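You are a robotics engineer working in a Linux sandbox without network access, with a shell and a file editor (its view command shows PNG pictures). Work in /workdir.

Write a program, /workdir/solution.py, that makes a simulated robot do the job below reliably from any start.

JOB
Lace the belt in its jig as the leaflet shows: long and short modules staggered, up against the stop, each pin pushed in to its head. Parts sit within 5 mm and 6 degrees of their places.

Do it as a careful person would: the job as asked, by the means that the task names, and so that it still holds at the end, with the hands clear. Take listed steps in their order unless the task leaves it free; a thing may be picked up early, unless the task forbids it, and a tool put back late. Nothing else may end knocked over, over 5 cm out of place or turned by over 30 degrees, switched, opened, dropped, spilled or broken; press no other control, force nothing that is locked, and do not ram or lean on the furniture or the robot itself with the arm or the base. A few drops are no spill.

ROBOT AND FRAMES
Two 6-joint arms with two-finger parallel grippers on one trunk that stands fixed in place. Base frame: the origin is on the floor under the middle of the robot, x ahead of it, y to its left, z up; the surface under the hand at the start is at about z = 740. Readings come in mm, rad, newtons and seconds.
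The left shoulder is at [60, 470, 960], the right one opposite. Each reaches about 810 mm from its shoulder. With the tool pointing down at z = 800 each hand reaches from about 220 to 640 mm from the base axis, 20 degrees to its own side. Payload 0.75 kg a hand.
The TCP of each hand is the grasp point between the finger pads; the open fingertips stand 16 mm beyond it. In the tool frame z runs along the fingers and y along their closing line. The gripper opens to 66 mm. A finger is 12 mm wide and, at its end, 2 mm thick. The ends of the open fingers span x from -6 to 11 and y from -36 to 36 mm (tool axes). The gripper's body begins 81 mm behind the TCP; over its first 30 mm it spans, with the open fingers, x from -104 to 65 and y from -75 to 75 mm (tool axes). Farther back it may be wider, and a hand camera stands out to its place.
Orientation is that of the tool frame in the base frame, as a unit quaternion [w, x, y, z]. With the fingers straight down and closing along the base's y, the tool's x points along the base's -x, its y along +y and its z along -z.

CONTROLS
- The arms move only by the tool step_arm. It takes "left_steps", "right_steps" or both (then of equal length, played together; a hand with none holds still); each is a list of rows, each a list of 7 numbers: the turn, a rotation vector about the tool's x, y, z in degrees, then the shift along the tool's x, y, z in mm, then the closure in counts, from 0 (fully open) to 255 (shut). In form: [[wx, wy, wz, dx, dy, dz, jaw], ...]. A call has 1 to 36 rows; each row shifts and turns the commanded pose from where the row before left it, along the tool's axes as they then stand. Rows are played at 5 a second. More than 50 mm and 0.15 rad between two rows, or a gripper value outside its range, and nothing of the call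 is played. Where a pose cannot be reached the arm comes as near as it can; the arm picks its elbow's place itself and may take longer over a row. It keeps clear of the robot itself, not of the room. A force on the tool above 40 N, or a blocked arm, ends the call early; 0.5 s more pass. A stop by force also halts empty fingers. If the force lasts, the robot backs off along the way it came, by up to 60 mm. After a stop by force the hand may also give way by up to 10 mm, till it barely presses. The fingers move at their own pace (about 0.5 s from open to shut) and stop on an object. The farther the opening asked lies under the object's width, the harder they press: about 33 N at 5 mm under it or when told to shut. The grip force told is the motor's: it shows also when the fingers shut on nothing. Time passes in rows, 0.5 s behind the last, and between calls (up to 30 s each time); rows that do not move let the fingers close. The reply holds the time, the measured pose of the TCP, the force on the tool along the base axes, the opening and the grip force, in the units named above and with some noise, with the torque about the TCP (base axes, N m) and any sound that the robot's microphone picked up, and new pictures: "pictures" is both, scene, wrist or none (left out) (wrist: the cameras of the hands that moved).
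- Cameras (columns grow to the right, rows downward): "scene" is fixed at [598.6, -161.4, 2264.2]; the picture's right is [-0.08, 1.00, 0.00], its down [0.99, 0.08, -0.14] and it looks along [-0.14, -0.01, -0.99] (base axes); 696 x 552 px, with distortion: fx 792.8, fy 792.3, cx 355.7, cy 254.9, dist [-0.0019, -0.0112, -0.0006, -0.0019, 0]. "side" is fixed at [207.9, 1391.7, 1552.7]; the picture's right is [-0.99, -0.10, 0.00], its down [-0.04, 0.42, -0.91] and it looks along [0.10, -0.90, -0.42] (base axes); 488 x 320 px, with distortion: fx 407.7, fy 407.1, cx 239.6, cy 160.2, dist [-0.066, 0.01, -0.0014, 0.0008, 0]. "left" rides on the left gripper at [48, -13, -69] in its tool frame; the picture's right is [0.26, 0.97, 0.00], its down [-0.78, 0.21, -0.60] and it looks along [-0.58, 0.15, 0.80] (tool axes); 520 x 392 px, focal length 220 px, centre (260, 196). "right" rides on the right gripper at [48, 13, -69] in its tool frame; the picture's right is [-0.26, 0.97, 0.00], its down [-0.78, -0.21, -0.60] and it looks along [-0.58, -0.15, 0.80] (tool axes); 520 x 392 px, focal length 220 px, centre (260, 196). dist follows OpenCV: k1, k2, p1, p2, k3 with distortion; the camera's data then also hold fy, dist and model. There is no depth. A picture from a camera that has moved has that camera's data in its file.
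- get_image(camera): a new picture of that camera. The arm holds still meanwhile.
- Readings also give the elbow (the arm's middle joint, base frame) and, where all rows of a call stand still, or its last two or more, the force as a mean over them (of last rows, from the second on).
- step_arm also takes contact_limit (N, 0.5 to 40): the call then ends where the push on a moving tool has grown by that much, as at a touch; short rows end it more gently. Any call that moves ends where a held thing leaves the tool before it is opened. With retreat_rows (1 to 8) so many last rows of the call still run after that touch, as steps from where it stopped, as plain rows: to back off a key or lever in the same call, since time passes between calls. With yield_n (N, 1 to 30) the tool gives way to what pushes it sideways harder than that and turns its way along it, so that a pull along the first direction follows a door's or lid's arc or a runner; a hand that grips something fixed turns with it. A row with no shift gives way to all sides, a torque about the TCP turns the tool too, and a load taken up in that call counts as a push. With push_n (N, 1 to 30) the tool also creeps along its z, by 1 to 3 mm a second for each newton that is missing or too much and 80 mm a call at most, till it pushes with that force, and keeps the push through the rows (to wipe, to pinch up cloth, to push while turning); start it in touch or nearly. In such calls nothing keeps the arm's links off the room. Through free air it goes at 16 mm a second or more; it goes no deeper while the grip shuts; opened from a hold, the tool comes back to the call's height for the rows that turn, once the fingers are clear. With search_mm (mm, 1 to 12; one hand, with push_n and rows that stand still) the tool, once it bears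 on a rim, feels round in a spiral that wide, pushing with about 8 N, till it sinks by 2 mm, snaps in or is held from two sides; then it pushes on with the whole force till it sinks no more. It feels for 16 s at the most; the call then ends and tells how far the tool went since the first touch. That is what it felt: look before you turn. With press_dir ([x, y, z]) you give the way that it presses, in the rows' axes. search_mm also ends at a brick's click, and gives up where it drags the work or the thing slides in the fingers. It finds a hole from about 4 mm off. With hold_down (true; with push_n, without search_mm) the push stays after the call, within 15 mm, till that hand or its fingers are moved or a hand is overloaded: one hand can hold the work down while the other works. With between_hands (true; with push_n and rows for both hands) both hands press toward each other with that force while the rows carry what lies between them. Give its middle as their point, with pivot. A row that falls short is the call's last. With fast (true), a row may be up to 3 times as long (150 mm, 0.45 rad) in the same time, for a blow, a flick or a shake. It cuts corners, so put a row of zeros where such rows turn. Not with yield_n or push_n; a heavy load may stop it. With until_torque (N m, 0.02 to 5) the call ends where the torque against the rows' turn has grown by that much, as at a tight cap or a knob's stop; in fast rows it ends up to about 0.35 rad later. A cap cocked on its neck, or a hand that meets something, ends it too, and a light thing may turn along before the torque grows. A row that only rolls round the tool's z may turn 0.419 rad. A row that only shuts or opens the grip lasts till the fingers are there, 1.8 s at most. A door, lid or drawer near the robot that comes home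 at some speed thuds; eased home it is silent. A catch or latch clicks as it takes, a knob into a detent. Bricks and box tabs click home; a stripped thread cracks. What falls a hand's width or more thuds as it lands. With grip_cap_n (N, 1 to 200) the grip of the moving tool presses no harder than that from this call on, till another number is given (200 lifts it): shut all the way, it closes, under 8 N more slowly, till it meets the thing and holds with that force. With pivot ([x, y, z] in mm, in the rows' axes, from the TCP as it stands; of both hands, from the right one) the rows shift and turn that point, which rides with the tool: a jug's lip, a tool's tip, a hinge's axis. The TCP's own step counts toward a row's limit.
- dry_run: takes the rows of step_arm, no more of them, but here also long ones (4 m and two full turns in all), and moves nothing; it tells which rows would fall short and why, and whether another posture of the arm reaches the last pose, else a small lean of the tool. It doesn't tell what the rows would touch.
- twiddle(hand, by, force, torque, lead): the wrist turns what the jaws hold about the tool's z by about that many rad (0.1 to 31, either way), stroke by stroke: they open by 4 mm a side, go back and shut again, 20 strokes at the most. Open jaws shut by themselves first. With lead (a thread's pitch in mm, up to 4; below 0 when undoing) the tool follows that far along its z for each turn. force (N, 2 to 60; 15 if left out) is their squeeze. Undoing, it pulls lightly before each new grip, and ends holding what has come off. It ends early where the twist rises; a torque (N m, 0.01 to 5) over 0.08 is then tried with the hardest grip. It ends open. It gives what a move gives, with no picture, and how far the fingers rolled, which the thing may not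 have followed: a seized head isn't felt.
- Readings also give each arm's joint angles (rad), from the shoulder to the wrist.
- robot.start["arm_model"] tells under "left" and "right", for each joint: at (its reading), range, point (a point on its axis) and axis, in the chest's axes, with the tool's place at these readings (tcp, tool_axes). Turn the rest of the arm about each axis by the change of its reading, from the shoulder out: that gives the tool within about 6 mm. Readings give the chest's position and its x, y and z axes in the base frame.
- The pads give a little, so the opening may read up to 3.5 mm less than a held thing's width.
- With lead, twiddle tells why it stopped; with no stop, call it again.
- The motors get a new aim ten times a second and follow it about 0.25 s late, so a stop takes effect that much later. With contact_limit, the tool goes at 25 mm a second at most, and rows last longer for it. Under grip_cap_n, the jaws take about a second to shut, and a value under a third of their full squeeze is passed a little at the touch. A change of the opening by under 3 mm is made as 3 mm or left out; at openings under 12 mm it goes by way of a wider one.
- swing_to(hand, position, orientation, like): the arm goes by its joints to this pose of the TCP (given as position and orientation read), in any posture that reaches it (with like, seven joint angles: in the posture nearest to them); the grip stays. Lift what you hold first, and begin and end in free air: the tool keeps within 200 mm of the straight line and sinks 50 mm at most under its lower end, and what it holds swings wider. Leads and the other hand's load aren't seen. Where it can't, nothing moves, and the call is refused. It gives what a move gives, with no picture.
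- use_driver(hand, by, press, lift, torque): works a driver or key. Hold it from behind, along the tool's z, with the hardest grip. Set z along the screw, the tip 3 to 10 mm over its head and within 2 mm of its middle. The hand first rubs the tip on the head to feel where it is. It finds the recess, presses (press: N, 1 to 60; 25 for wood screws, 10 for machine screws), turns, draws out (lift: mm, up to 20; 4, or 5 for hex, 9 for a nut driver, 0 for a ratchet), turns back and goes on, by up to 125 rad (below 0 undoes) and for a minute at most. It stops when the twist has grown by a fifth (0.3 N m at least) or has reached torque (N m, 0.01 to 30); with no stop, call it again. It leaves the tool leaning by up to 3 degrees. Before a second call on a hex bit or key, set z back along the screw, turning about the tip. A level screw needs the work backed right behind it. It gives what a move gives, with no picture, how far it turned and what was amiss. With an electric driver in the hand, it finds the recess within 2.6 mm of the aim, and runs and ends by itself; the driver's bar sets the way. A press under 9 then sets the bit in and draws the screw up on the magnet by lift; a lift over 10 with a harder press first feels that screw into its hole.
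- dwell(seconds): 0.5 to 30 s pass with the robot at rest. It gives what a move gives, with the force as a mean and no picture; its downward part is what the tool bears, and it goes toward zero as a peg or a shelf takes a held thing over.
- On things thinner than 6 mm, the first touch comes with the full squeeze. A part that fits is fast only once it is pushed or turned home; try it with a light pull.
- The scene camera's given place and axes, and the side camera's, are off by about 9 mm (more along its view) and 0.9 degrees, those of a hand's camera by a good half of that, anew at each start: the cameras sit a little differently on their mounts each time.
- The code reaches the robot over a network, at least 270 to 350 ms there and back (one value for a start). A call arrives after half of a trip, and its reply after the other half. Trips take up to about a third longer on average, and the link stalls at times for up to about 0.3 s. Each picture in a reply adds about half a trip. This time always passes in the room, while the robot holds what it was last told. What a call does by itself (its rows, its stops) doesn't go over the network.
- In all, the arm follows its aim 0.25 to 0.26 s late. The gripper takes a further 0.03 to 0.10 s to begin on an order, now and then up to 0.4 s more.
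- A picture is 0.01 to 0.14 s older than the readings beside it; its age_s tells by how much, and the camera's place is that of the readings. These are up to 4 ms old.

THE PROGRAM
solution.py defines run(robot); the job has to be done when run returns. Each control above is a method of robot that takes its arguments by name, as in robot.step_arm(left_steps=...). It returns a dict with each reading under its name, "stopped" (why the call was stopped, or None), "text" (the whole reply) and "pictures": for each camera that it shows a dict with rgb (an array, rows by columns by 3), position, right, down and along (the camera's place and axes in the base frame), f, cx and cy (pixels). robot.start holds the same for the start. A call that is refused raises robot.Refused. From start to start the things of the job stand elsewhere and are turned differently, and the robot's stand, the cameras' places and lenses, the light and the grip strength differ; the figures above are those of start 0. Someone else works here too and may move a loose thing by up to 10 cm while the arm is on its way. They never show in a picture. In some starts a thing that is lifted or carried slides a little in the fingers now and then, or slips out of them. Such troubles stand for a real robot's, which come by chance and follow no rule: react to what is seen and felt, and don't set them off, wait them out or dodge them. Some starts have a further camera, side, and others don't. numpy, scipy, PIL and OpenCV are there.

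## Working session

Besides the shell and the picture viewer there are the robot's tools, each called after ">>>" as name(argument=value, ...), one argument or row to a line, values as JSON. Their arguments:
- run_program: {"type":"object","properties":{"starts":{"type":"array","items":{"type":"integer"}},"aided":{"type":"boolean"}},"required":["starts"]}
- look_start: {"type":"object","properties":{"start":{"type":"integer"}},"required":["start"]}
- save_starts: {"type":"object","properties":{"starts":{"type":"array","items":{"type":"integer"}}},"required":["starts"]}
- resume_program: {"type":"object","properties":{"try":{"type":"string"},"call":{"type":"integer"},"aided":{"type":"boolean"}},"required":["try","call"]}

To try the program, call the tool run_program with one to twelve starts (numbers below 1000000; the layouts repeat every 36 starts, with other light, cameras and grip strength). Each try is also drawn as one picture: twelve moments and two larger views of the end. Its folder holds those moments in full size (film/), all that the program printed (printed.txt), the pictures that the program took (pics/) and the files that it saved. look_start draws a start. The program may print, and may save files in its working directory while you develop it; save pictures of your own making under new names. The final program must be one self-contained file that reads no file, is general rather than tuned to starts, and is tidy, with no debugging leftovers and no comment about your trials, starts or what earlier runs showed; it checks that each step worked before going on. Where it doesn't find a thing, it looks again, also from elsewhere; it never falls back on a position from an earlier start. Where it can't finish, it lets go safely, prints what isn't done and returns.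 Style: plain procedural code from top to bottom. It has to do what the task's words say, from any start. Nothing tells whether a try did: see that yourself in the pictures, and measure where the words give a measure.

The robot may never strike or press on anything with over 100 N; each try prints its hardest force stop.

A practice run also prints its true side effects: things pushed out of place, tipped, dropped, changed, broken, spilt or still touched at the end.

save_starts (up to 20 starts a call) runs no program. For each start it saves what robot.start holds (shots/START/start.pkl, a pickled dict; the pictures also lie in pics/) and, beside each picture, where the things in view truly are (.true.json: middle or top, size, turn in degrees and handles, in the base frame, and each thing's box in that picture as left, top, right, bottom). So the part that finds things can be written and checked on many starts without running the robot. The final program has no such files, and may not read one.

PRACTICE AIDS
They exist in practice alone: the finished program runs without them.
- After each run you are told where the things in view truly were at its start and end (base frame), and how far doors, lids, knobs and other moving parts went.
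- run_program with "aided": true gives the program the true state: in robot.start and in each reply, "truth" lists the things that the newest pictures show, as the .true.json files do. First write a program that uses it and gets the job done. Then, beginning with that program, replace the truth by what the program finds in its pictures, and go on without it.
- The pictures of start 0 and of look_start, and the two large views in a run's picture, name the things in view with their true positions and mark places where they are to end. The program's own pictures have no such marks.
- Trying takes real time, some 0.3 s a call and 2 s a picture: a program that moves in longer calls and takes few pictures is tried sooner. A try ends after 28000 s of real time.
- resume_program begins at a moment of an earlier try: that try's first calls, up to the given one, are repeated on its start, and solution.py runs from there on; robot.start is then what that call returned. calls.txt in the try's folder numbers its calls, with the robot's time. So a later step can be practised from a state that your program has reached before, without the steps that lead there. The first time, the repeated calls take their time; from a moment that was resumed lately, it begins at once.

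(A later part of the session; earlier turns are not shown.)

View /workdir/w/a.png

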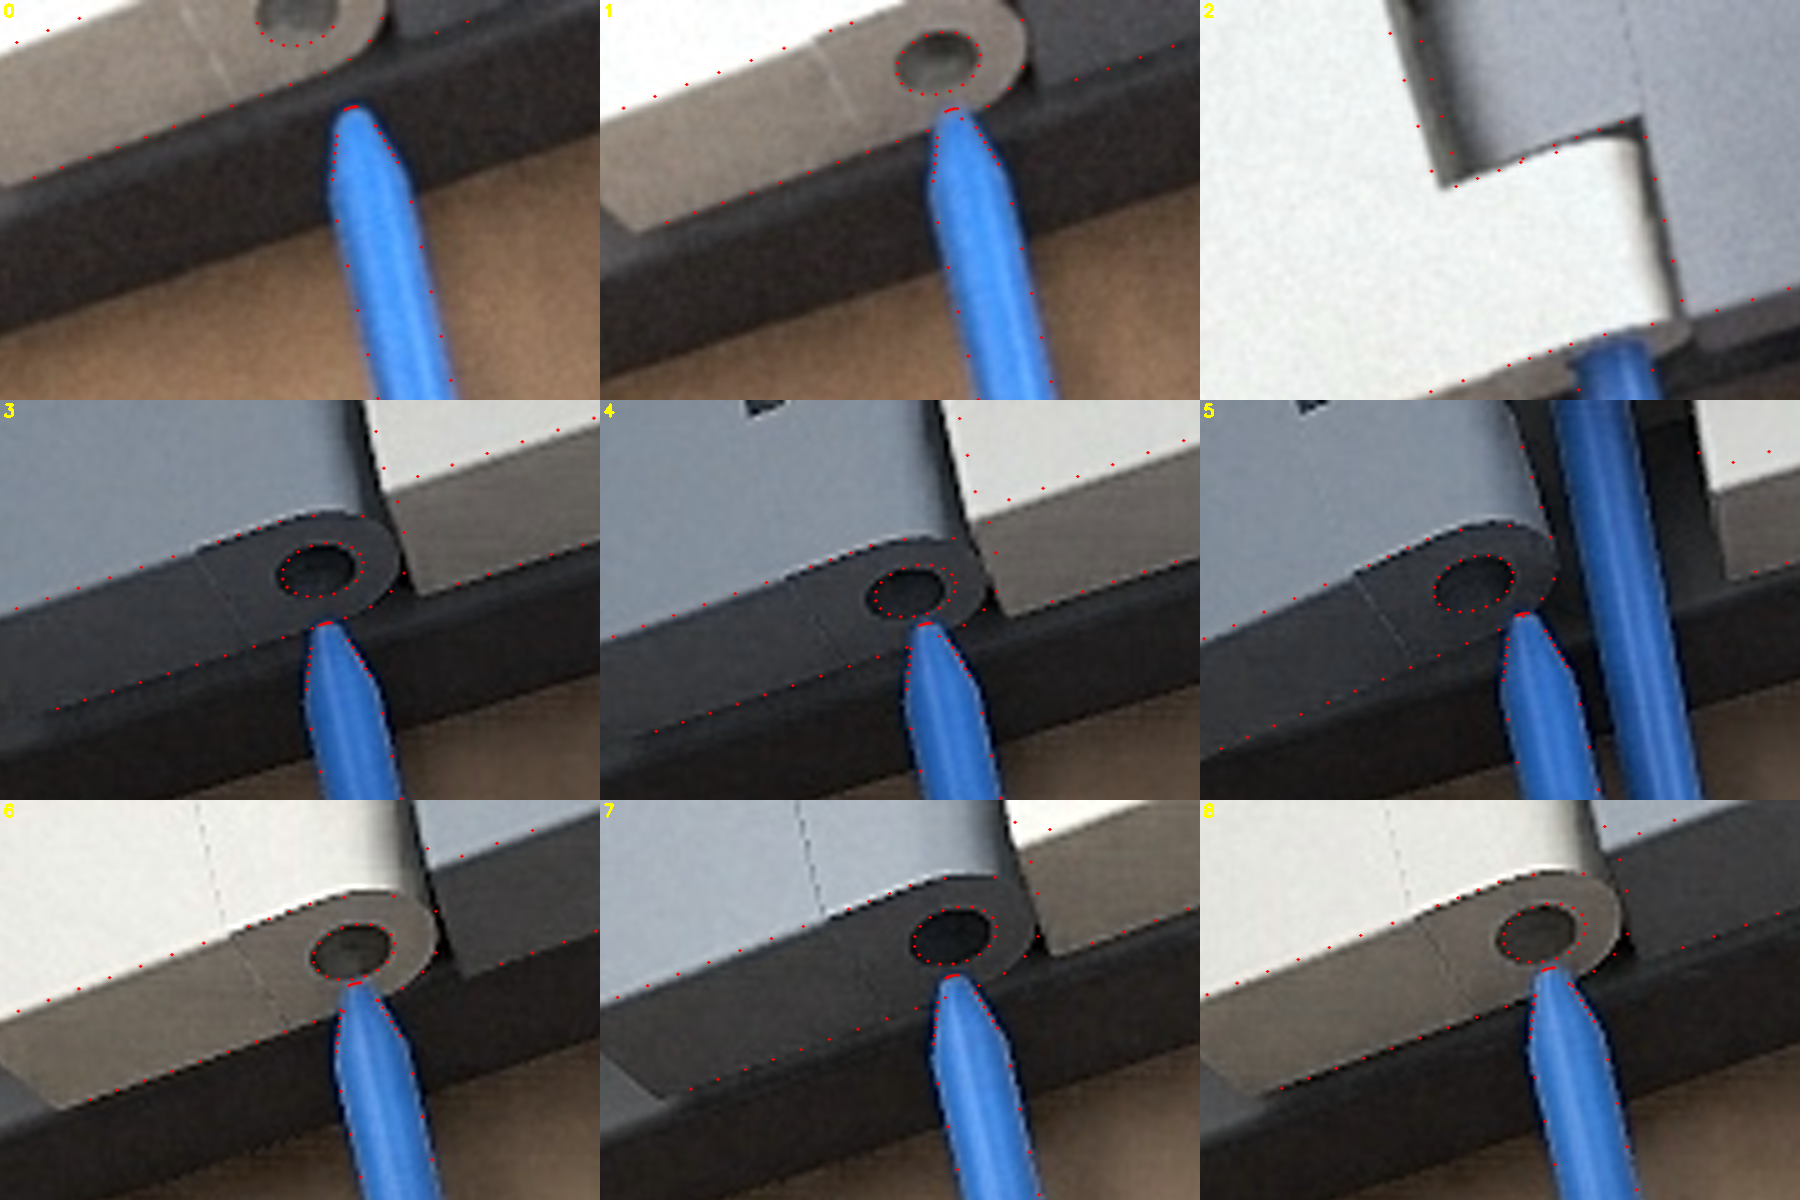

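```bash
cd /workdir && wc -l src/*.py && cat build.sh && cat src/10_head.py src/20_find.py
```

```text
  108 src/10_head.py
  118 src/20_find.py
  180 src/30_edges.py
  247 src/40_filter.py
  131 src/50_search.py
  191 src/60_move.py
  195 src/70_handle.py
  414 src/80_job.py
  174 src/90_dev.py
 1758 total
#!/bin/bash
# usage: build.sh final | build.sh 'DEV.stop=...; ...'
cd /workdir
if [ "$1" = final ]; then cat src/[1-8]*.py > solution.py; else cat src/[1-9]*.py | python -c "import sys; print(sys.stdin.read().replace('#OPTIONS', sys.argv[1]))" "$1" > solution.py; fi
python -m py_compile solution.py && wc -l solution.py
"""Lace a modular belt in its jig: five staggered rows against the stop, joined by four pins.

A Kalman filter fed with edges from the hand cameras keeps the places of all parts together with
the errors of the arms and cameras. Modules are pinched by one knuckle and slid into the row
before; pins are threaded in from the open side and pushed home with the shut fingers.
Lengths are in mm; poses are 4x4 matrices in the base frame.
"""
from itertools import product
from types import SimpleNamespace

import cv2
import numpy as np
from numpy.linalg import inv, norm
from scipy.ndimage import map_coordinates
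from scipy.spatial.transform import Rotation

TABLE = 740.0
BENCH = (150, 860, -960, 540)
HANDS = ("left", "right")
JOINTS = [0, 1, 3, 4, 5, 6]
ARM_LENGTH, HAND_LENGTH, ELBOW_OFFSET, FULL_OPENING = 606.0, 200.0, 0.196, 66.0

# Module frame: x along the hinges, y toward the stop, origin under the middle.
CELLS = {"long": 8, "short": 4}
CELL, KNUCKLE, BODY, HINGE, RADIUS, BORE, THICK = 12.5, 11.5, 11.4, 19.0, 7.0, 3.3, 14.0
ROWS, PITCH, BELT_WIDTH = 5, 38.0, 150.0
# Jig frame: origin on the plate in the corner of rail and stop, x along the stop, y into the stop.
JIG_WIDTH, JIG_LENGTH, JIG_HEIGHT, FENCE_WIDTH, FENCE_HEIGHT, BEVEL = 150.0, 263.5, 18.0, 12.0, 12.0, 0.25
# Pin frame: x from the point to the head, origin in the middle.
PIN_HALF, PIN_RADIUS, PIN_CONE, HEAD_RADIUS, HEAD_THICK, PIN_REST = 76.0, 3.0, 5.0, 5.0, 4.0, 18.8
# The fingers end at z = 16 of the tool frame; their tips span x = -3.1 to 6.7.
TIP_Z, TIP_BACK, TIP_FRONT = 16.0, -3.1, 6.7
# Boxes in the tool frame round the fingers' roots, their rail, the stalk behind, the camera and the wrist.
GRIPPER = np.array([((-40, -70, -81), (16, 70, -46)), ((-42, -78, -125), (40, 78, -81)),
                    ((-104, -25, -125), (0, 25, -81)), ((0, -35, -125), (82, 35, -52)),
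                    ((-55, -55, -260), (55, 55, -125))])
PINCH_OPENING, CARRY_HEIGHT, PIN_REACH, ATTEMPTS = 20.0, 46.0, 50.0, 10

# Per joint, in rad: the sag under the arm's weight and the dead band to either side of it (each with
# its growth per metre of reach), the scatter of where a move ends, and the error that changes with posture.
SAG = np.array([(0, -0.002, -0.010, 0, 0, 0), (0, -0.035, 0, 0, 0, 0)])
DEAD_BAND = np.array([(0.0052, 0.0023, 0.0068, 0.002, 0.0013, 0.0042), (0, 0.0185, 0, 0, 0, 0)])
SCATTER = np.array([0.002, 0.0015, 0.0022, 0.003, 0.003, 0.0035])
BEND_SPREAD = np.array([0.002, 0.003, 0.003, 0.005, 0.005, 0.005])

CHANNELS = ("module", "fence", "plate", "pin", "fingers")
# By how many pixels things look larger than they are, and the spread of that.
GLOW = {"module": (0.25, 0.2), "pin": (-0.2, 0.6)}
EDGE_NOISE, GOOD_FIT, SURE_FIT = 0.35, 0.5, 0.8
TABLE_COLOUR = np.array([170.0, 130.0, 100.0], np.float32)


class Trouble(Exception):
    """A step did not work."""


# ---------------------------------------------------------------- poses

def pose(position=(0, 0, 0), rotation=np.eye(3)):
    matrix = np.eye(4)
    matrix[:3, :3], matrix[:3, 3] = rotation, position
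    return matrix


def shift(x=0.0, y=0.0, z=0.0):
    return pose((x, y, z))


def turn(axis, degrees):
    return pose(rotation=Rotation.from_euler(axis, degrees, degrees=True).as_matrix())


def from_twist(twist):
    return pose(twist[:3], cv2.Rodrigues(np.array(twist[3:], float))[0])


def to_twist(matrix):
    return np.r_[matrix[:3, 3], Rotation.from_matrix(matrix[:3, :3]).as_rotvec()]


def adjoint(matrix):
    """Carries twists from a frame into the frame in which it is given."""
    result = np.kron(np.eye(2), matrix[:3, :3])
    result[:3, 3:] = np.cross(matrix[:3, 3], matrix[:3, :3].T).T
    return result


def amounts(x, y, z, about_x, about_y, about_z):
    """A twist from three lengths and three angles in degrees."""
    return np.r_[x, y, z, np.radians([about_x, about_y, about_z])]


def apply(matrix, points):
    return np.asarray(points, float) @ matrix[:3, :3].T + matrix[:3, 3]


def heading(matrix):
    return np.degrees(np.arctan2(matrix[1, 0], matrix[0, 0]))


def lying(x, y, z, degrees):
    return shift(x, y, z) @ turn("z", degrees)


def wrap(degrees, period=360.0):
    return (degrees + period / 2) % period - period / 2


# ---------------------------------------------------------------- finding things in a picture

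def stated_camera(picture):
    axes = np.array([picture["right"], picture["down"], picture["along"]]).T
    return pose(picture["position"], Rotation.from_matrix(axes).as_matrix())


def project(picture, points):
    """Pixels of points that are given in the camera's frame."""
    flat = points[..., :2] / np.maximum(points[..., 2:], 1.0)
    if picture.get("dist") is not None:
        k1, k2, p1, p2, k3 = picture["dist"]
        x, y = flat[..., 0], flat[..., 1]
        r2 = np.minimum(x * x + y * y, 2.0)
        gain = 1 + r2 * (k1 + r2 * (k2 + r2 * k3))
        flat = np.stack([x * gain + 2 * p1 * x * y + p2 * (r2 + 2 * x * x),
                         y * gain + 2 * p2 * x * y + p1 * (r2 + 2 * y * y)], -1)
    return flat * [picture["f"], picture.get("fy", picture["f"])] + [picture["cx"] - 0.5, picture["cy"] - 0.5]


def balanced(rgb):
    """The picture with exposure and colour cast taken out, by the wood of the table."""
    image = cv2.GaussianBlur(rgb.astype(np.float32), (0, 0), 0.7)
    pixels = image[::3, ::3].reshape(-1, 3)
    red, green, blue = pixels.T
    wood = pixels[(red > 1.1 * green) & (red < 1.7 * green) & (green > 1.06 * blue) & (red > 45)]
    if len(wood) < 200:
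        return image
    wood = wood[wood[:, 0] >= np.percentile(wood[:, 0], 35)]
    return image * (TABLE_COLOUR / np.median(wood, axis=0))


def contrast(image, channel):
    """A mix of colours in which such things are brighter than their surroundings."""
    weights = {"module": (-0.4, 0, 1), "fence": (-1, 1, 0), "plate": (-1, 0, 1), "pin": (-1, 0, 1), "fingers": (-1, 0, 0)}
    return image @ np.array(weights[channel], np.float32)


def is_ivory(red, green, blue):
    """Tells the colour of the long modules from the bluish grey of the short ones."""
    return green > 190 + 600 * (blue / max(red, 1) - 1)


def outline(kind):
    """Rectangles (x0, x1, y0, y1) that make up a thing from above, and the height of that outline."""
    if kind == "jig":
        return [(-FENCE_WIDTH, 0, -JIG_LENGTH, 0), (-FENCE_WIDTH, JIG_WIDTH, 0, FENCE_WIDTH)], FENCE_HEIGHT - 2
    if kind == "pin":
        return [(2 - PIN_HALF, PIN_HALF, -PIN_RADIUS, PIN_RADIUS),
                (PIN_HALF - HEAD_THICK, PIN_HALF, -HEAD_RADIUS, HEAD_RADIUS)], 0.0
    half = (CELLS[kind] * CELL - 1) / 2
    boxes = [(-half, half, -BODY, BODY)]
    for cell in range(CELLS[kind]):
        x, side = knuckle_x(kind, cell), 1 if cell % 2 else -1
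        boxes.append((x - KNUCKLE / 2, x + KNUCKLE / 2, 0, side * (HINGE + RADIUS - 1)))
    return boxes, THICK


def knuckle_x(kind, cell):
    """Middle of a knuckle; even cells point away from the stop, odd ones toward it."""
    return (cell + 0.5 - CELLS[kind] / 2) * CELL


def stencil(kind, degrees, grid):
    """The turned outline as an image (rows along x), centred on the thing's origin."""
    corners = [apply(turn("z", degrees), [(a, c, 0), (b, c, 0), (b, d, 0), (a, d, 0)])[:, 1::-1]
               for a, b, c, d in outline(kind)[0]]
    half = int((np.abs(corners).max() + 10) / grid)
    size = 2 * half + 1
    image = np.zeros((4 * size, 4 * size), np.uint8)
    for corner in corners:
        cv2.fillConvexPoly(image, np.round((corner / grid + half) * 4 + 1.5).astype(np.int32), 255)
    return cv2.resize(image, (size, size), interpolation=cv2.INTER_AREA).astype(np.float32) / 255


def detect(picture, camera, kind, level, region, hidden=None, grid=2.0):
    """Things of one kind that lie at a level within region (x0, x1, y0, y1): [(score, pose)], best first."""
    xs, ys = np.arange(region[0], region[1], grid), np.arange(region[2], region[3], grid)
    plane = np.stack([*np.meshgrid(xs, ys, indexing="ij"), np.full((len(xs), len(ys)), level + outline(kind)[1])], -1)
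    points = apply(inv(camera), plane)
    pixels = project(picture, points).astype(np.float32)
    view = cv2.remap(balanced(picture["rgb"]), pixels, None, cv2.INTER_LINEAR)
    clear = np.ones(picture["rgb"].shape[:2], np.float32) if hidden is None else (~hidden).astype(np.float32)
    clear = cv2.remap(clear, pixels, None, cv2.INTER_NEAREST) * (points[..., 2] > 20).astype(np.float32)
    value = contrast(view, {"jig": "fence", "pin": "pin"}.get(kind, "module"))
    low, high = {"jig": (10, 60), "pin": (15, 90), "long": (35, 130), "short": (30, 90)}[kind]
    value = np.clip((value - low) / (high - low), 0, 1) * clear
    angles = {"jig": np.arange(-135, -44, 1.5), "pin": np.arange(-180, 180, 2.5)}.get(kind, np.arange(-180, 0, 5.0))
    best, best_angle = np.zeros_like(value), np.zeros_like(value)
    for angle in angles:
        shape = stencil(kind, angle, grid)
        window = cv2.dilate((shape > 0.3).astype(np.float32), np.ones((int(14 / grid) | 1,) * 2, np.uint8))

        def total(image, weight):
            return cv2.filter2D(image, -1, weight, borderType=cv2.BORDER_CONSTANT)

        count, inside = total(clear, window) + 1e-3, total(clear, shape)
        plain, square = total(value, window), total(value * value, window)
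        spread = np.maximum(square - plain * plain / count, 0) + 0.006 * window.sum()
        model = np.maximum(total(clear, shape * shape) - inside * inside / count, 0) + 1.0
        score = (total(value, shape) - plain * inside / count) / np.sqrt(spread * model)
        score *= np.clip(inside / shape.sum(), 0, 1) ** 0.4
        best_angle[score > best] = angle
        best = np.maximum(best, score)
    found = []
    while best.max() > 0.5 and len(found) < 12:
        i, j = np.unravel_index(best.argmax(), best.shape)
        place, score = lying(xs[i], ys[j], level, best_angle[i, j]), best[i, j]
        near = np.abs(apply(inv(place), plane)[..., :2])
        best[(near < {"jig": (999, 999), "pin": (110, 12), "long": (80, 34), "short": (36, 34)}[kind]).all(-1)] = 0
        if kind in CELLS:
            body = (near < (CELLS[kind] * CELL / 2 - 5, 8)).all(-1) & (clear > 0)
            if not body.any() or is_ivory(*np.median(view[body], axis=0)) != (kind == "long"):
                continue
        found.append((float(score), place))
    return found
```

```bash
cd /workdir && cat src/30_edges.py src/40_filter.py
```

```text
# ---------------------------------------------------------------- edges of things

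def stretch(start, end, outward, count, channel, margin=0.1):
    """Samples of a straight edge; each row is point, direction, outward side and picture channel."""
    start, way = np.array(start, float), np.subtract(end, start)
    points = start + np.linspace(margin, 1 - margin, count)[:, None] * way
    return np.hstack([points, np.tile(np.r_[way / norm(way), outward, CHANNELS.index(channel)], (count, 1))])


def arc(centre, spokes, radius, outward, channel):
    """Samples of a circle round the x axis, like those of stretch; outward is 1, or -1 for a hole."""
    count = len(spokes)
    return np.c_[centre + radius * spokes, np.cross((1, 0, 0), spokes), outward * spokes,
                 np.full(count, CHANNELS.index(channel))]


def end_face(half, end):
    """The bore and the lower rim of a module's left (end = -1) or right (end = 1) face."""
    angles = np.radians(np.arange(0, 360, 20))
    spokes, centre = np.c_[0 * angles, end * np.sin(angles), -np.cos(angles)], (end * half, end * HINGE, RADIUS)
    return [arc(centre, spokes, BORE, -1, "module"), arc(centre, spokes[:4], RADIUS, 1, "module"),
            stretch((end * half, -end * BODY, 0), (end * half, end * HINGE, 0), (0, 0, -1), 10, "module")]


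def module_edges(kind, eye):
    half, edges = (CELLS[kind] * CELL - 1) / 2, []
    for cell in range(CELLS[kind]):
        x, side = knuckle_x(kind, cell), 1 if cell % 2 else -1
        gap = (max(-half, x - CELL + KNUCKLE / 2), min(half, x + CELL - KNUCKLE / 2))
        edges.append(stretch((gap[0], -side * BODY, THICK), (gap[1], -side * BODY, THICK), (0, -side, 0), 5, "module"))
        toward = (side * eye[1] - HINGE, eye[2] - RADIUS)
        grazing = np.arctan2(toward[1], toward[0]) - np.arccos(min(RADIUS / norm(toward), 1.0))
        rim = [(side * (HINGE + RADIUS * np.cos(a)), RADIUS + RADIUS * np.sin(a))
               for a in (np.pi / 2, max(grazing, 0.0) / 2 + np.pi / 5, grazing)]
        for flank in (-1, 1):
            at = x + flank * KNUCKLE / 2
            edges.append(stretch((at, side * BODY, THICK), (at, *rim[0]), (flank, 0, 0), 4, "module", 0.18))
            if grazing < 0.9:
                edges.append(stretch((at, *rim[0]), (at, *rim[1]), (flank, 0, 0), 2, "module", 0.2))
        if grazing > -0.3:
            outward = (0, side * np.cos(grazing), np.sin(grazing))
            edges.append(stretch((x - KNUCKLE / 2, *rim[2]), (x + KNUCKLE / 2, *rim[2]), outward, 5, "module"))
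    for end in (-1, 1):
        edges.append(stretch((end * half, -BODY, THICK), (end * half, BODY, THICK), (end, 0, 0), 8, "module"))
        if end * eye[0] - half > 0.35 * eye[2] and norm(eye) < 180:
            edges += end_face(half, end)
    return np.vstack(edges)


def jig_edges(eye):
    """The rim of the fence's top face, and the open sides of the plate as they stand out against the table."""
    inner, outer, right, near, edges = BEVEL, FENCE_WIDTH - BEVEL, JIG_WIDTH, -JIG_LENGTH, []
    rims = [((-inner, 0), (-inner, near), (1, 0), "fence"), ((-outer, outer), (-outer, near), (-1, 0), "fence"),
            ((0, inner), (right, inner), (0, -1), "fence"), ((-outer, outer), (right, outer), (0, 1), "fence"),
            ((right, 0), (right, outer), (1, 0), "fence"), ((-outer, near), (0, near), (0, -1), "fence"),
            ((right, 0), (right, near), (1, 0), "plate"), ((0, near), (right, near), (0, -1), "plate")]
    for start, end, facing, channel in rims:
        foot = channel == "plate" and np.dot(facing, eye[:2] - start) > 0
        z = FENCE_HEIGHT if channel == "fence" else -JIG_HEIGHT * foot
        count = 4 + int(norm(np.subtract(end, start)) / 5)
        edges.append(stretch((*start, z), (*end, z), (0, 0, -1) if foot else (*facing, 0), count, channel, 0.4 / count))
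    return np.vstack(edges)


def pin_edges(eye):
    away = np.hypot(eye[1], eye[2])
    toward, across = np.array([0, eye[1], eye[2]]) / away, np.array([0, -eye[2], eye[1]]) / away
    axis, edges = np.array([1.0, 0, 0]), []
    for side in (-1, 1):
        out = side * across + toward * PIN_RADIUS / away
        shoulder, neck = (PIN_CONE - PIN_HALF) * axis + PIN_RADIUS * out, (PIN_HALF - 10) * axis + PIN_RADIUS * out
        edges += [stretch(shoulder, neck, out, 40, "pin", 0.015),
                  stretch(-PIN_HALF * axis + 0.4 * PIN_RADIUS * out, shoulder, out, 6, "pin", 0.2)]
    for end, radius, angles in ((1, HEAD_RADIUS, np.linspace(-1, 1, 12)), (-1, 0.4 * PIN_RADIUS, np.linspace(-0.4, 0.4, 6))):
        facing = 1 if end * eye[0] < PIN_HALF else -1
        spokes = np.outer(facing * np.cos(angles), toward) + np.outer(np.sin(angles), across)
        edges.append(arc(end * PIN_HALF * axis, spokes, radius, 1, "pin"))
        edges[-1][:, 6:9] = end * axis
    return np.vstack(edges)


def finger_edges(opening):
    edges = []
    for side in (-1, 1):
        y = side * opening / 2
        edges += [stretch((TIP_BACK, y, TIP_Z), (-17.4, y + 4 * side, -24), (-0.3, -side, 0), 24, "fingers"),
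                  stretch((TIP_BACK, y, TIP_Z), (TIP_FRONT, y, TIP_Z), (0, 0, 1), 8, "fingers", 0.15),
                  stretch((TIP_FRONT, y + 2.3 * side, TIP_Z), (11.8, y + 12.9 * side, -9), (1, 0.2 * side, 0.2), 20,
                          "fingers")]
    return np.vstack(edges)


def finger_mask(picture, mount, opening):
    """The pixels of a hand camera that its own fingers cover."""
    mask = np.zeros(picture["rgb"].shape[:2], np.uint8)
    blade = [(TIP_BACK, 0, TIP_Z), (TIP_FRONT, 0, TIP_Z), (TIP_FRONT, 2.3, TIP_Z),
             *product((-28, 22), (4, 34), (-52,))]
    root = [(14, 8, -24), (14, 32, -38), (14, 44, -50), *product((-40, 14), (4, 60), (-64, -78))]
    for side, corners in product((-1, 1), (blade, root)):
        pixels = project(picture, apply(inv(mount), np.add(corners, (0, opening / 2, 0)) * (1, side, 1)))
        cv2.fillConvexPoly(mask, cv2.convexHull(np.round(pixels).astype(np.int32)), 1)
    return cv2.dilate(mask, np.ones((9, 9), np.uint8)) > 0


def covered(kind, points, eye):
    """Which of the points a module hides from the eye; all are given in the module's frame."""
    hidden = np.zeros(len(points), bool)
    for level in (THICK, RADIUS, 2.0):
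        below = (points[:, 2] < level - 1.5) & (eye[2] > level)
        share = (level - points[:, 2]) / np.maximum(eye[2] - points[:, 2], 1.0)
        x, y = (points + share[:, None] * (eye - points))[:, :2].T
        for x0, x1, y0, y1 in outline(kind)[0]:
            hidden |= below & (x > x0 - 1) & (x < x1 + 1) & (y > min(y0, y1) - 1.5) & (y < max(y0, y1) + 1.5)
    return hidden


def linearise(picture, place, samples):
    """Pixels of edge samples, their outward normals, and how the pixels move with a twist of the thing."""
    points = apply(place, samples[:, :3])
    depth = np.maximum(points[:, 2:], 1.0)
    lens = place[None, :2, :3] - (points[:, :2] / depth)[:, :, None] * place[2, :3]
    lens *= picture["f"] / depth[:, :, None]
    along, outward = (lens @ samples[:, 3:6, None])[..., 0], (lens @ samples[:, 6:9, None])[..., 0]
    normals = along[:, ::-1] * (-1, 1) / (norm(along, axis=1, keepdims=True) + 1e-9)
    normals *= np.sign((normals * outward).sum(1, keepdims=True))
    return project(picture, points), normals, np.concatenate([lens, np.cross(samples[:, None, :3], lens)], -1)


def nearest_edges(view, samples, pixels, normals, radius):
    """How far outward of each sample the picture turns darker, and whether it does so at all."""
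    steps = np.arange(-radius - 1.5, radius + 1.6, 0.5)
    line = pixels[:, None] + steps[None, :, None] * normals[:, None]
    channel = np.broadcast_to(samples[:, 9:], line.shape[:2])
    values = map_coordinates(view.channels, [channel, line[..., 1], line[..., 0]], order=1, mode="nearest")
    fall = values[:, :-2] - values[:, 2:]
    before, middle, after, steps = fall[:, :-2], fall[:, 1:-1], fall[:, 2:], steps[2:-2]
    merit = middle * np.exp(-0.5 * (steps / (radius + 0.5)) ** 2) * (middle >= np.maximum(before, after))
    best = np.arange(len(pixels)), merit.argmax(1)
    curve = np.minimum(before[best] - 2 * middle[best] + after[best], -1e-6)
    return steps[best[1]] + 0.25 * np.clip((before[best] - after[best]) / curve, -1, 1), merit[best] > 3.5


def likely_starts(view, samples, pixels, normals, motion, spread):
    """Draws from the prior under which the edges meet the picture best."""
    draws = np.random.default_rng(0).normal(size=(int(min(60 * spread ** 1.5, 4000)), 6)) * 1.3
    score = np.zeros(len(draws))
    for channel in np.unique(samples[:, 9]).astype(int):
        use = np.flatnonzero(samples[:, 9] == channel)[::2]
        blur = np.clip(spread / 5, 1.0, 4.0)
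        down, right = np.gradient(cv2.GaussianBlur(view.channels[channel], (0, 0), blur) * blur)
        at = (pixels[use] + np.einsum("nij,kj->kni", motion[use], draws)).astype(np.float32)
        fall = -cv2.remap(right, at, None, cv2.INTER_LINEAR) * normals[use, 0]
        fall -= cv2.remap(down, at, None, cv2.INTER_LINEAR) * normals[use, 1]
        score += np.tanh(fall / 12).sum(1)
    return [np.zeros(6), *draws[np.argsort(-score)[:5]]]


def fit_edges(view, samples, mean, root, start, radius):
    """The pose near mean (prior: root times a unit normal) that lays the edges on those of the picture."""
    glow, glow_spread = GLOW.get(CHANNELS[int(samples[0, 9])], (0.0, 0.2))
    state = np.r_[start, 0.0]
    for radius in (radius, 0.6 * radius + 0.8, 0.3 * radius + 1.4, 2.0, 1.5):
        place = mean @ from_twist(root @ state[:6])
        pixels, normals, motion = linearise(view.picture, place, samples)
        offset, found = nearest_edges(view, samples, pixels, normals, radius)
        slopes = np.einsum("ni,nij->nj", normals, motion)
        jac = np.c_[slopes @ root, np.full(len(samples), glow_spread)]
        goal = offset - glow + jac[:, :6] @ state[:6]
        for _ in range(3):
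            weight = found / EDGE_NOISE ** 2 / (1 + ((goal - jac @ state) / max(0.4, radius / 4)) ** 2)
            state = np.linalg.solve(jac.T @ (jac * weight[:, None]) + np.eye(7), jac.T @ (weight * goal))
    slopes = np.c_[slopes, jac[:, 6]]
    information = slopes.T @ (slopes * weight[:, None]) + np.diag([0, 0, 0, 0, 0, 0, 1])
    pull = slopes.T @ (weight * (offset - glow))
    tie = information[:6, 6] / information[6, 6]
    return SimpleNamespace(place=place, quality=np.mean(found & (np.abs(goal - jac @ state) < 0.8)),
                           information=information[:6, :6] - np.outer(tie, information[6, :6]),
                           pull=pull[:6] - tie * pull[6], surprise=norm(state[:6]))


# ---------------------------------------------------------------- the arms' geometry

def new_arm(start, hand):
    model = start["arm_model"][hand]
    axes, points = np.array(model["axis"])[JOINTS], np.array(model["point"])[JOINTS]
    base = shift(*start["chest position"])
    return SimpleNamespace(
        base=base, shoulder=apply(base, points[1]), points=points, axes=axes / norm(axes, axis=1, keepdims=True),
        at=np.array(model["at"])[JOINTS], limits=np.array(model["range"])[JOINTS],
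        tool=pose(model["tcp"], Rotation.from_matrix(np.array(model["tool_axes"]).T).as_matrix()),
        joints=np.array(model["at"])[JOINTS], command=None, jaw=0.0, opening=FULL_OPENING, held=None,
        drift=np.zeros(6), drift_variance=SCATTER ** 2)


def forward(arm, joints):
    """The tool's pose at these joint angles, and the twist of each joint."""
    frame, axes, points = arm.base, [], []
    for axis, point, angle in zip(arm.axes, arm.points, joints - arm.at):
        axes.append(frame[:3, :3] @ axis)
        points.append(apply(frame, point))
        spin = cv2.Rodrigues(axis * angle)[0]
        frame = frame @ pose(point - spin @ point, spin)
    return frame @ arm.tool, np.hstack([np.cross(points, axes), axes]).T


def refine(arm, joints, target):
    for _ in range(3):
        frame, twists = forward(arm, joints)
        joints = joints + np.linalg.lstsq(adjoint(inv(frame)) @ twists, to_twist(inv(frame) @ target), rcond=None)[0]
    return joints


def inverse(arm, target):
    """Joint angles for a tool pose with the elbow up and the wrist bent down, or None out of reach."""
    wrist = target[:3, 3] - HAND_LENGTH * target[:3, 2] - arm.shoulder
    if not 150 < norm(wrist) < ARM_LENGTH - 4:
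        return None
    bend = 2 * np.arccos(norm(wrist) / ARM_LENGTH)
    joints = np.array([arm.axes[0, 2] * np.arctan2(wrist[1], wrist[0]),
                       np.arccos(wrist[2] / norm(wrist)) - bend / 2 - ELBOW_OFFSET, bend + ELBOW_OFFSET, 0, 1, 0])
    for joint, column in ((3, 2), (4, 2), (5, 0)):
        frame, twists = forward(arm, joints)
        axis, now, goal = twists[3:, joint], frame[:3, column], target[:3, column]
        joints[joint] += np.arctan2(axis @ np.cross(now, goal), now @ goal - (axis @ now) * (axis @ goal))
    return refine(arm, joints, target)


# ---------------------------------------------------------------- the filter

def put(w, name, value, spread, parent=None):
    """Enter a pose or a set of joint errors into the filter, or start it afresh."""
    index = w.index.setdefault(name, slice(6 * len(w.index), 6 * len(w.index) + 6))
    w.cov = np.pad(w.cov, (0, 6 * len(w.index) - len(w.cov)))
    w.value[name], w.parent[name] = value, parent
    w.cov[index, :] = w.cov[:, index] = 0
    w.cov[index, index] = np.diag(np.square(spread))


def loosen(w, name, spread, about=np.eye(4)):
    """Allow for a thing having been moved; about is a frame given in the thing's own."""
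    root = adjoint(about) * spread
    w.cov[w.index[name], w.index[name]] += root @ root.T


def joint_errors(w, hand):
    return w.value[hand + " zero"] + w.value[hand + " bend"]


def chain(w, name):
    """Pose of a hand, camera or thing in the base frame, and its twist for each number in the filter."""
    jac = np.zeros((6, len(w.cov)))
    if name in HANDS:
        frame, twists = forward(w.arm[name], w.arm[name].joints + joint_errors(w, name))
        jac[:, w.index[name + " zero"]] = jac[:, w.index[name + " bend"]] = twists
        return frame, jac
    frame, jac = chain(w, w.parent[name]) if w.parent[name] else (np.eye(4), jac)
    frame = frame @ w.value[name]
    jac[:, w.index[name]] += adjoint(frame)
    return frame, jac


def where(w, name):
    return chain(w, name)[0]


def relative(w, camera, name):
    """Pose of a thing in a camera's frame, and its twist for each number in the filter."""
    (eye, eye_jac), (frame, jac) = chain(w, camera), chain(w, name)
    return inv(eye) @ frame, adjoint(inv(frame)) @ (jac - eye_jac)


def update(w, camera, name, seen, noise):
    """Iterated Kalman step for one thing as one camera sees it."""
    before, change = dict(w.value), np.zeros(len(w.cov))
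    for _ in range(3):
        place, jac = relative(w, camera, name)
        miss = to_twist(inv(seen.place) @ place) - jac @ change
        gain = w.cov @ jac.T @ inv(np.eye(6) + seen.information @ (jac @ w.cov @ jac.T + noise))
        change = gain @ (seen.pull - seen.information @ miss)
        for key, value in before.items():
            step = change[w.index[key]]
            w.value[key] = value + step if value.ndim == 1 else value @ from_twist(step)
    w.cov -= gain @ seen.information @ jac @ w.cov
    w.cov = (w.cov + w.cov.T) / 2


def take_readings(w, reply):
    """Note joints and openings; the errors that change with posture fade as the joints move."""
    for hand, arm in w.arm.items():
        joints = np.array(reply[hand + "_joint angles"])[JOINTS]
        read = pose(reply[hand + "_position"], Rotation.from_quat(np.roll(reply[hand + "_orientation"], -1)).as_matrix())
        frame, twists = forward(arm, joints)
        scale = np.array([0.01, 0.01, 0.01, 1, 1, 1])
        jac = np.vstack([scale[:, None] * (adjoint(inv(frame)) @ twists), np.eye(6)])
        joints = joints + np.linalg.lstsq(jac, np.r_[scale * to_twist(inv(frame) @ read), np.zeros(6)], rcond=None)[0]
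        moved, index = np.abs(joints - arm.joints), w.index[hand + " bend"]
        keep = np.exp(-norm(moved * (1, 1, 1, 0.5, 0.5, 0.25)) / 0.7)
        w.value[hand + " bend"] = w.value[hand + " bend"] * keep
        w.cov[index, :] *= keep
        w.cov[:, index] *= keep
        w.cov[index, index] += np.diag((1 - keep ** 2) * np.square(BEND_SPREAD) + np.minimum(moved / 3, 0.0005) ** 2)
        arm.joints, arm.opening = joints, reply[hand + "_opening"]


def new_world(robot):
    start = robot.start
    w = SimpleNamespace(robot=robot, value={}, parent={}, index={}, cov=np.zeros((0, 0)), kind={}, laid={},
                        threaded=set(), laced=set(), leaflet=np.zeros((0, 3)),
                        arm={hand: new_arm(start, hand) for hand in HANDS})
    put(w, "scene camera", stated_camera(start["pictures"]["scene"]), amounts(10, 10, 15, 1, 1, 1))
    for hand in HANDS:
        put(w, hand + " zero", np.zeros(6), np.radians([1.5, 1.5, 1.5, 2.2, 2.2, 2.2]))
        put(w, hand + " bend", np.zeros(6), BEND_SPREAD)
        put(w, hand + " fingers", np.eye(4), np.zeros(6), hand)
    take_readings(w, start)
    for hand in HANDS:
        mount = inv(where(w, hand)) @ stated_camera(start["pictures"][hand])
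        put(w, hand + " camera", mount, amounts(4, 4, 5, 0.6, 0.6, 0.6), hand)
    return w


# ---------------------------------------------------------------- looking

def visible_edges(w, view, name, place):
    eye, kind = inv(place)[:3, 3], w.kind.get(name)
    if kind is None:
        samples = finger_edges(w.arm[w.parent[name]].opening)
    else:
        samples = module_edges(kind, eye) if kind in CELLS else jig_edges(eye) if kind == "jig" else pin_edges(eye)
    points = apply(place, samples[:, :3])
    x, y = project(view.picture, points).T
    rows, columns = view.hidden.shape
    inside = (points[:, 2] > 25) & (x > 3) & (x < columns - 4) & (y > 3) & (y < rows - 4)
    if kind is None:
        return samples[inside]
    at = y[inside].astype(int), x[inside].astype(int)
    head = (samples[inside, 0] == PIN_HALF) & view.near_blue[at]
    inside[inside] = head | ~view.hidden[at]
    frame = where(w, name)
    for other in w.kind:
        if inside.any() and other != name and w.kind[other] in CELLS:
            into = inv(where(w, other)) @ frame
            inside[inside] = ~covered(w.kind[other], apply(into, samples[inside, :3]), apply(into, eye))
    return samples[inside]


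def sighting_noise(middle, eye):
    """Covariance of the error that all edges of one thing in one picture share."""
    ray = eye - middle
    far = max(norm(ray) / 100, 0.8)
    along = pose(middle, Rotation.align_vectors([ray], [(0, 0, 1)])[0].as_matrix())
    root = adjoint(along) * amounts(0.08 * far, 0.08 * far, 0.18 * far ** 2, 0.2 * far, 0.2 * far, 0.05 * far)
    return root @ root.T


def measure(w, view, name, widest=7.0):
    """Fit one thing's edges and feed the filter, unless its place is more than widest mm in doubt."""
    mean, jac = relative(w, view.camera, name)
    samples = visible_edges(w, view, name, mean)
    if len(samples) < 24:
        return False
    noise = sighting_noise(samples[:, :3].mean(0), inv(mean)[:3, 3])
    variances, directions = np.linalg.eigh(jac @ w.cov @ jac.T + noise)
    root = directions * np.sqrt(np.maximum(variances, 0))
    pixels, normals, motion = linearise(view.picture, mean, samples)
    spread = np.percentile(norm(motion @ root, axis=(1, 2)), 70)
    if spread * np.median(apply(mean, samples[:, :3])[:, 2]) / view.picture["f"] > widest:
        return False
    if spread < 1.6:
        best = fit_edges(view, samples, mean, root, np.zeros(6), 2.0 + 2 * spread)
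    else:
        fits = [fit_edges(view, samples, mean, root, start, min(3.0 + spread / 2, 14.0))
                for start in likely_starts(view, samples, pixels, normals, motion @ root, spread)]
        best = max(fits, key=lambda fit: fit.quality - 0.002 * fit.surprise ** 2)
        samples = visible_edges(w, view, name, best.place)
        if len(samples) < 24:
            return False
        best = fit_edges(view, samples, mean, root, np.linalg.solve(root, to_twist(inv(mean) @ best.place)), 3.0)
    view.quality[name] = best.quality
    if best.quality < GOOD_FIT or best.surprise > 7:
        return False
    update(w, view.camera, name, best, noise)
    view.seen.add(name)
    return True


def follow(w, view, name, widest, shifts, about=np.eye(4)):
    """Measure a thing that may have shifted by any of these growing amounts; the least that fits well counts."""
    start, outcomes = (w.value, w.cov), []
    for level, spread in enumerate(shifts):
        w.value, w.cov = dict(start[0]), start[1].copy()
        loosen(w, name, spread, about)
        if measure(w, view, name, widest + 4 * norm(spread[:3]) * level):
            outcomes.append((view.quality[name] - 0.1 * level, view.quality[name], w.value, w.cov))
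        if name not in view.quality or name in view.seen and view.quality[name] >= SURE_FIT:
            break
    w.value, w.cov = start
    if outcomes:
        _, view.quality[name], w.value, w.cov = max(outcomes, key=lambda outcome: outcome[0])
    return bool(outcomes)


def new_view(w, source, picture):
    image = balanced(picture["rgb"])
    hidden = np.zeros(image.shape[:2], bool)
    if source in HANDS:
        hidden = finger_mask(picture, w.value[source + " camera"], w.arm[source].opening)
    near_blue = cv2.dilate((contrast(image, "pin") > 35).astype(np.uint8), np.ones((19, 19), np.uint8)) > 0
    return SimpleNamespace(picture=picture, camera=source + " camera", hidden=hidden, near_blue=near_blue, seen=set(),
                           quality={}, channels=np.stack([contrast(image, channel) for channel in CHANNELS]))


def snapshot(w, source):
    return new_view(w, source, w.robot.get_image(camera=source)["pictures"][source])


def measure_around(w, view, but=None):
    """Measure the things near a hand camera that have not been tried in this view, nearest first."""
    eye = where(w, view.camera)[:3, 3]
    distance = {name: norm(where(w, name)[:3, 3] - eye) for name in w.kind}
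    distance["jig"] -= 150
    for name in sorted(distance, key=distance.get):
        if distance[name] < 300 and name not in view.quality and name != but:
            pushed = [amounts(2.5, 2.5, 0, 0, 0, 2.5)] if name in w.laid.values() and distance[name] < 150 else []
            follow(w, view, name, 80.0 if name == "jig" else 5.0, [np.zeros(6), *pushed])
```

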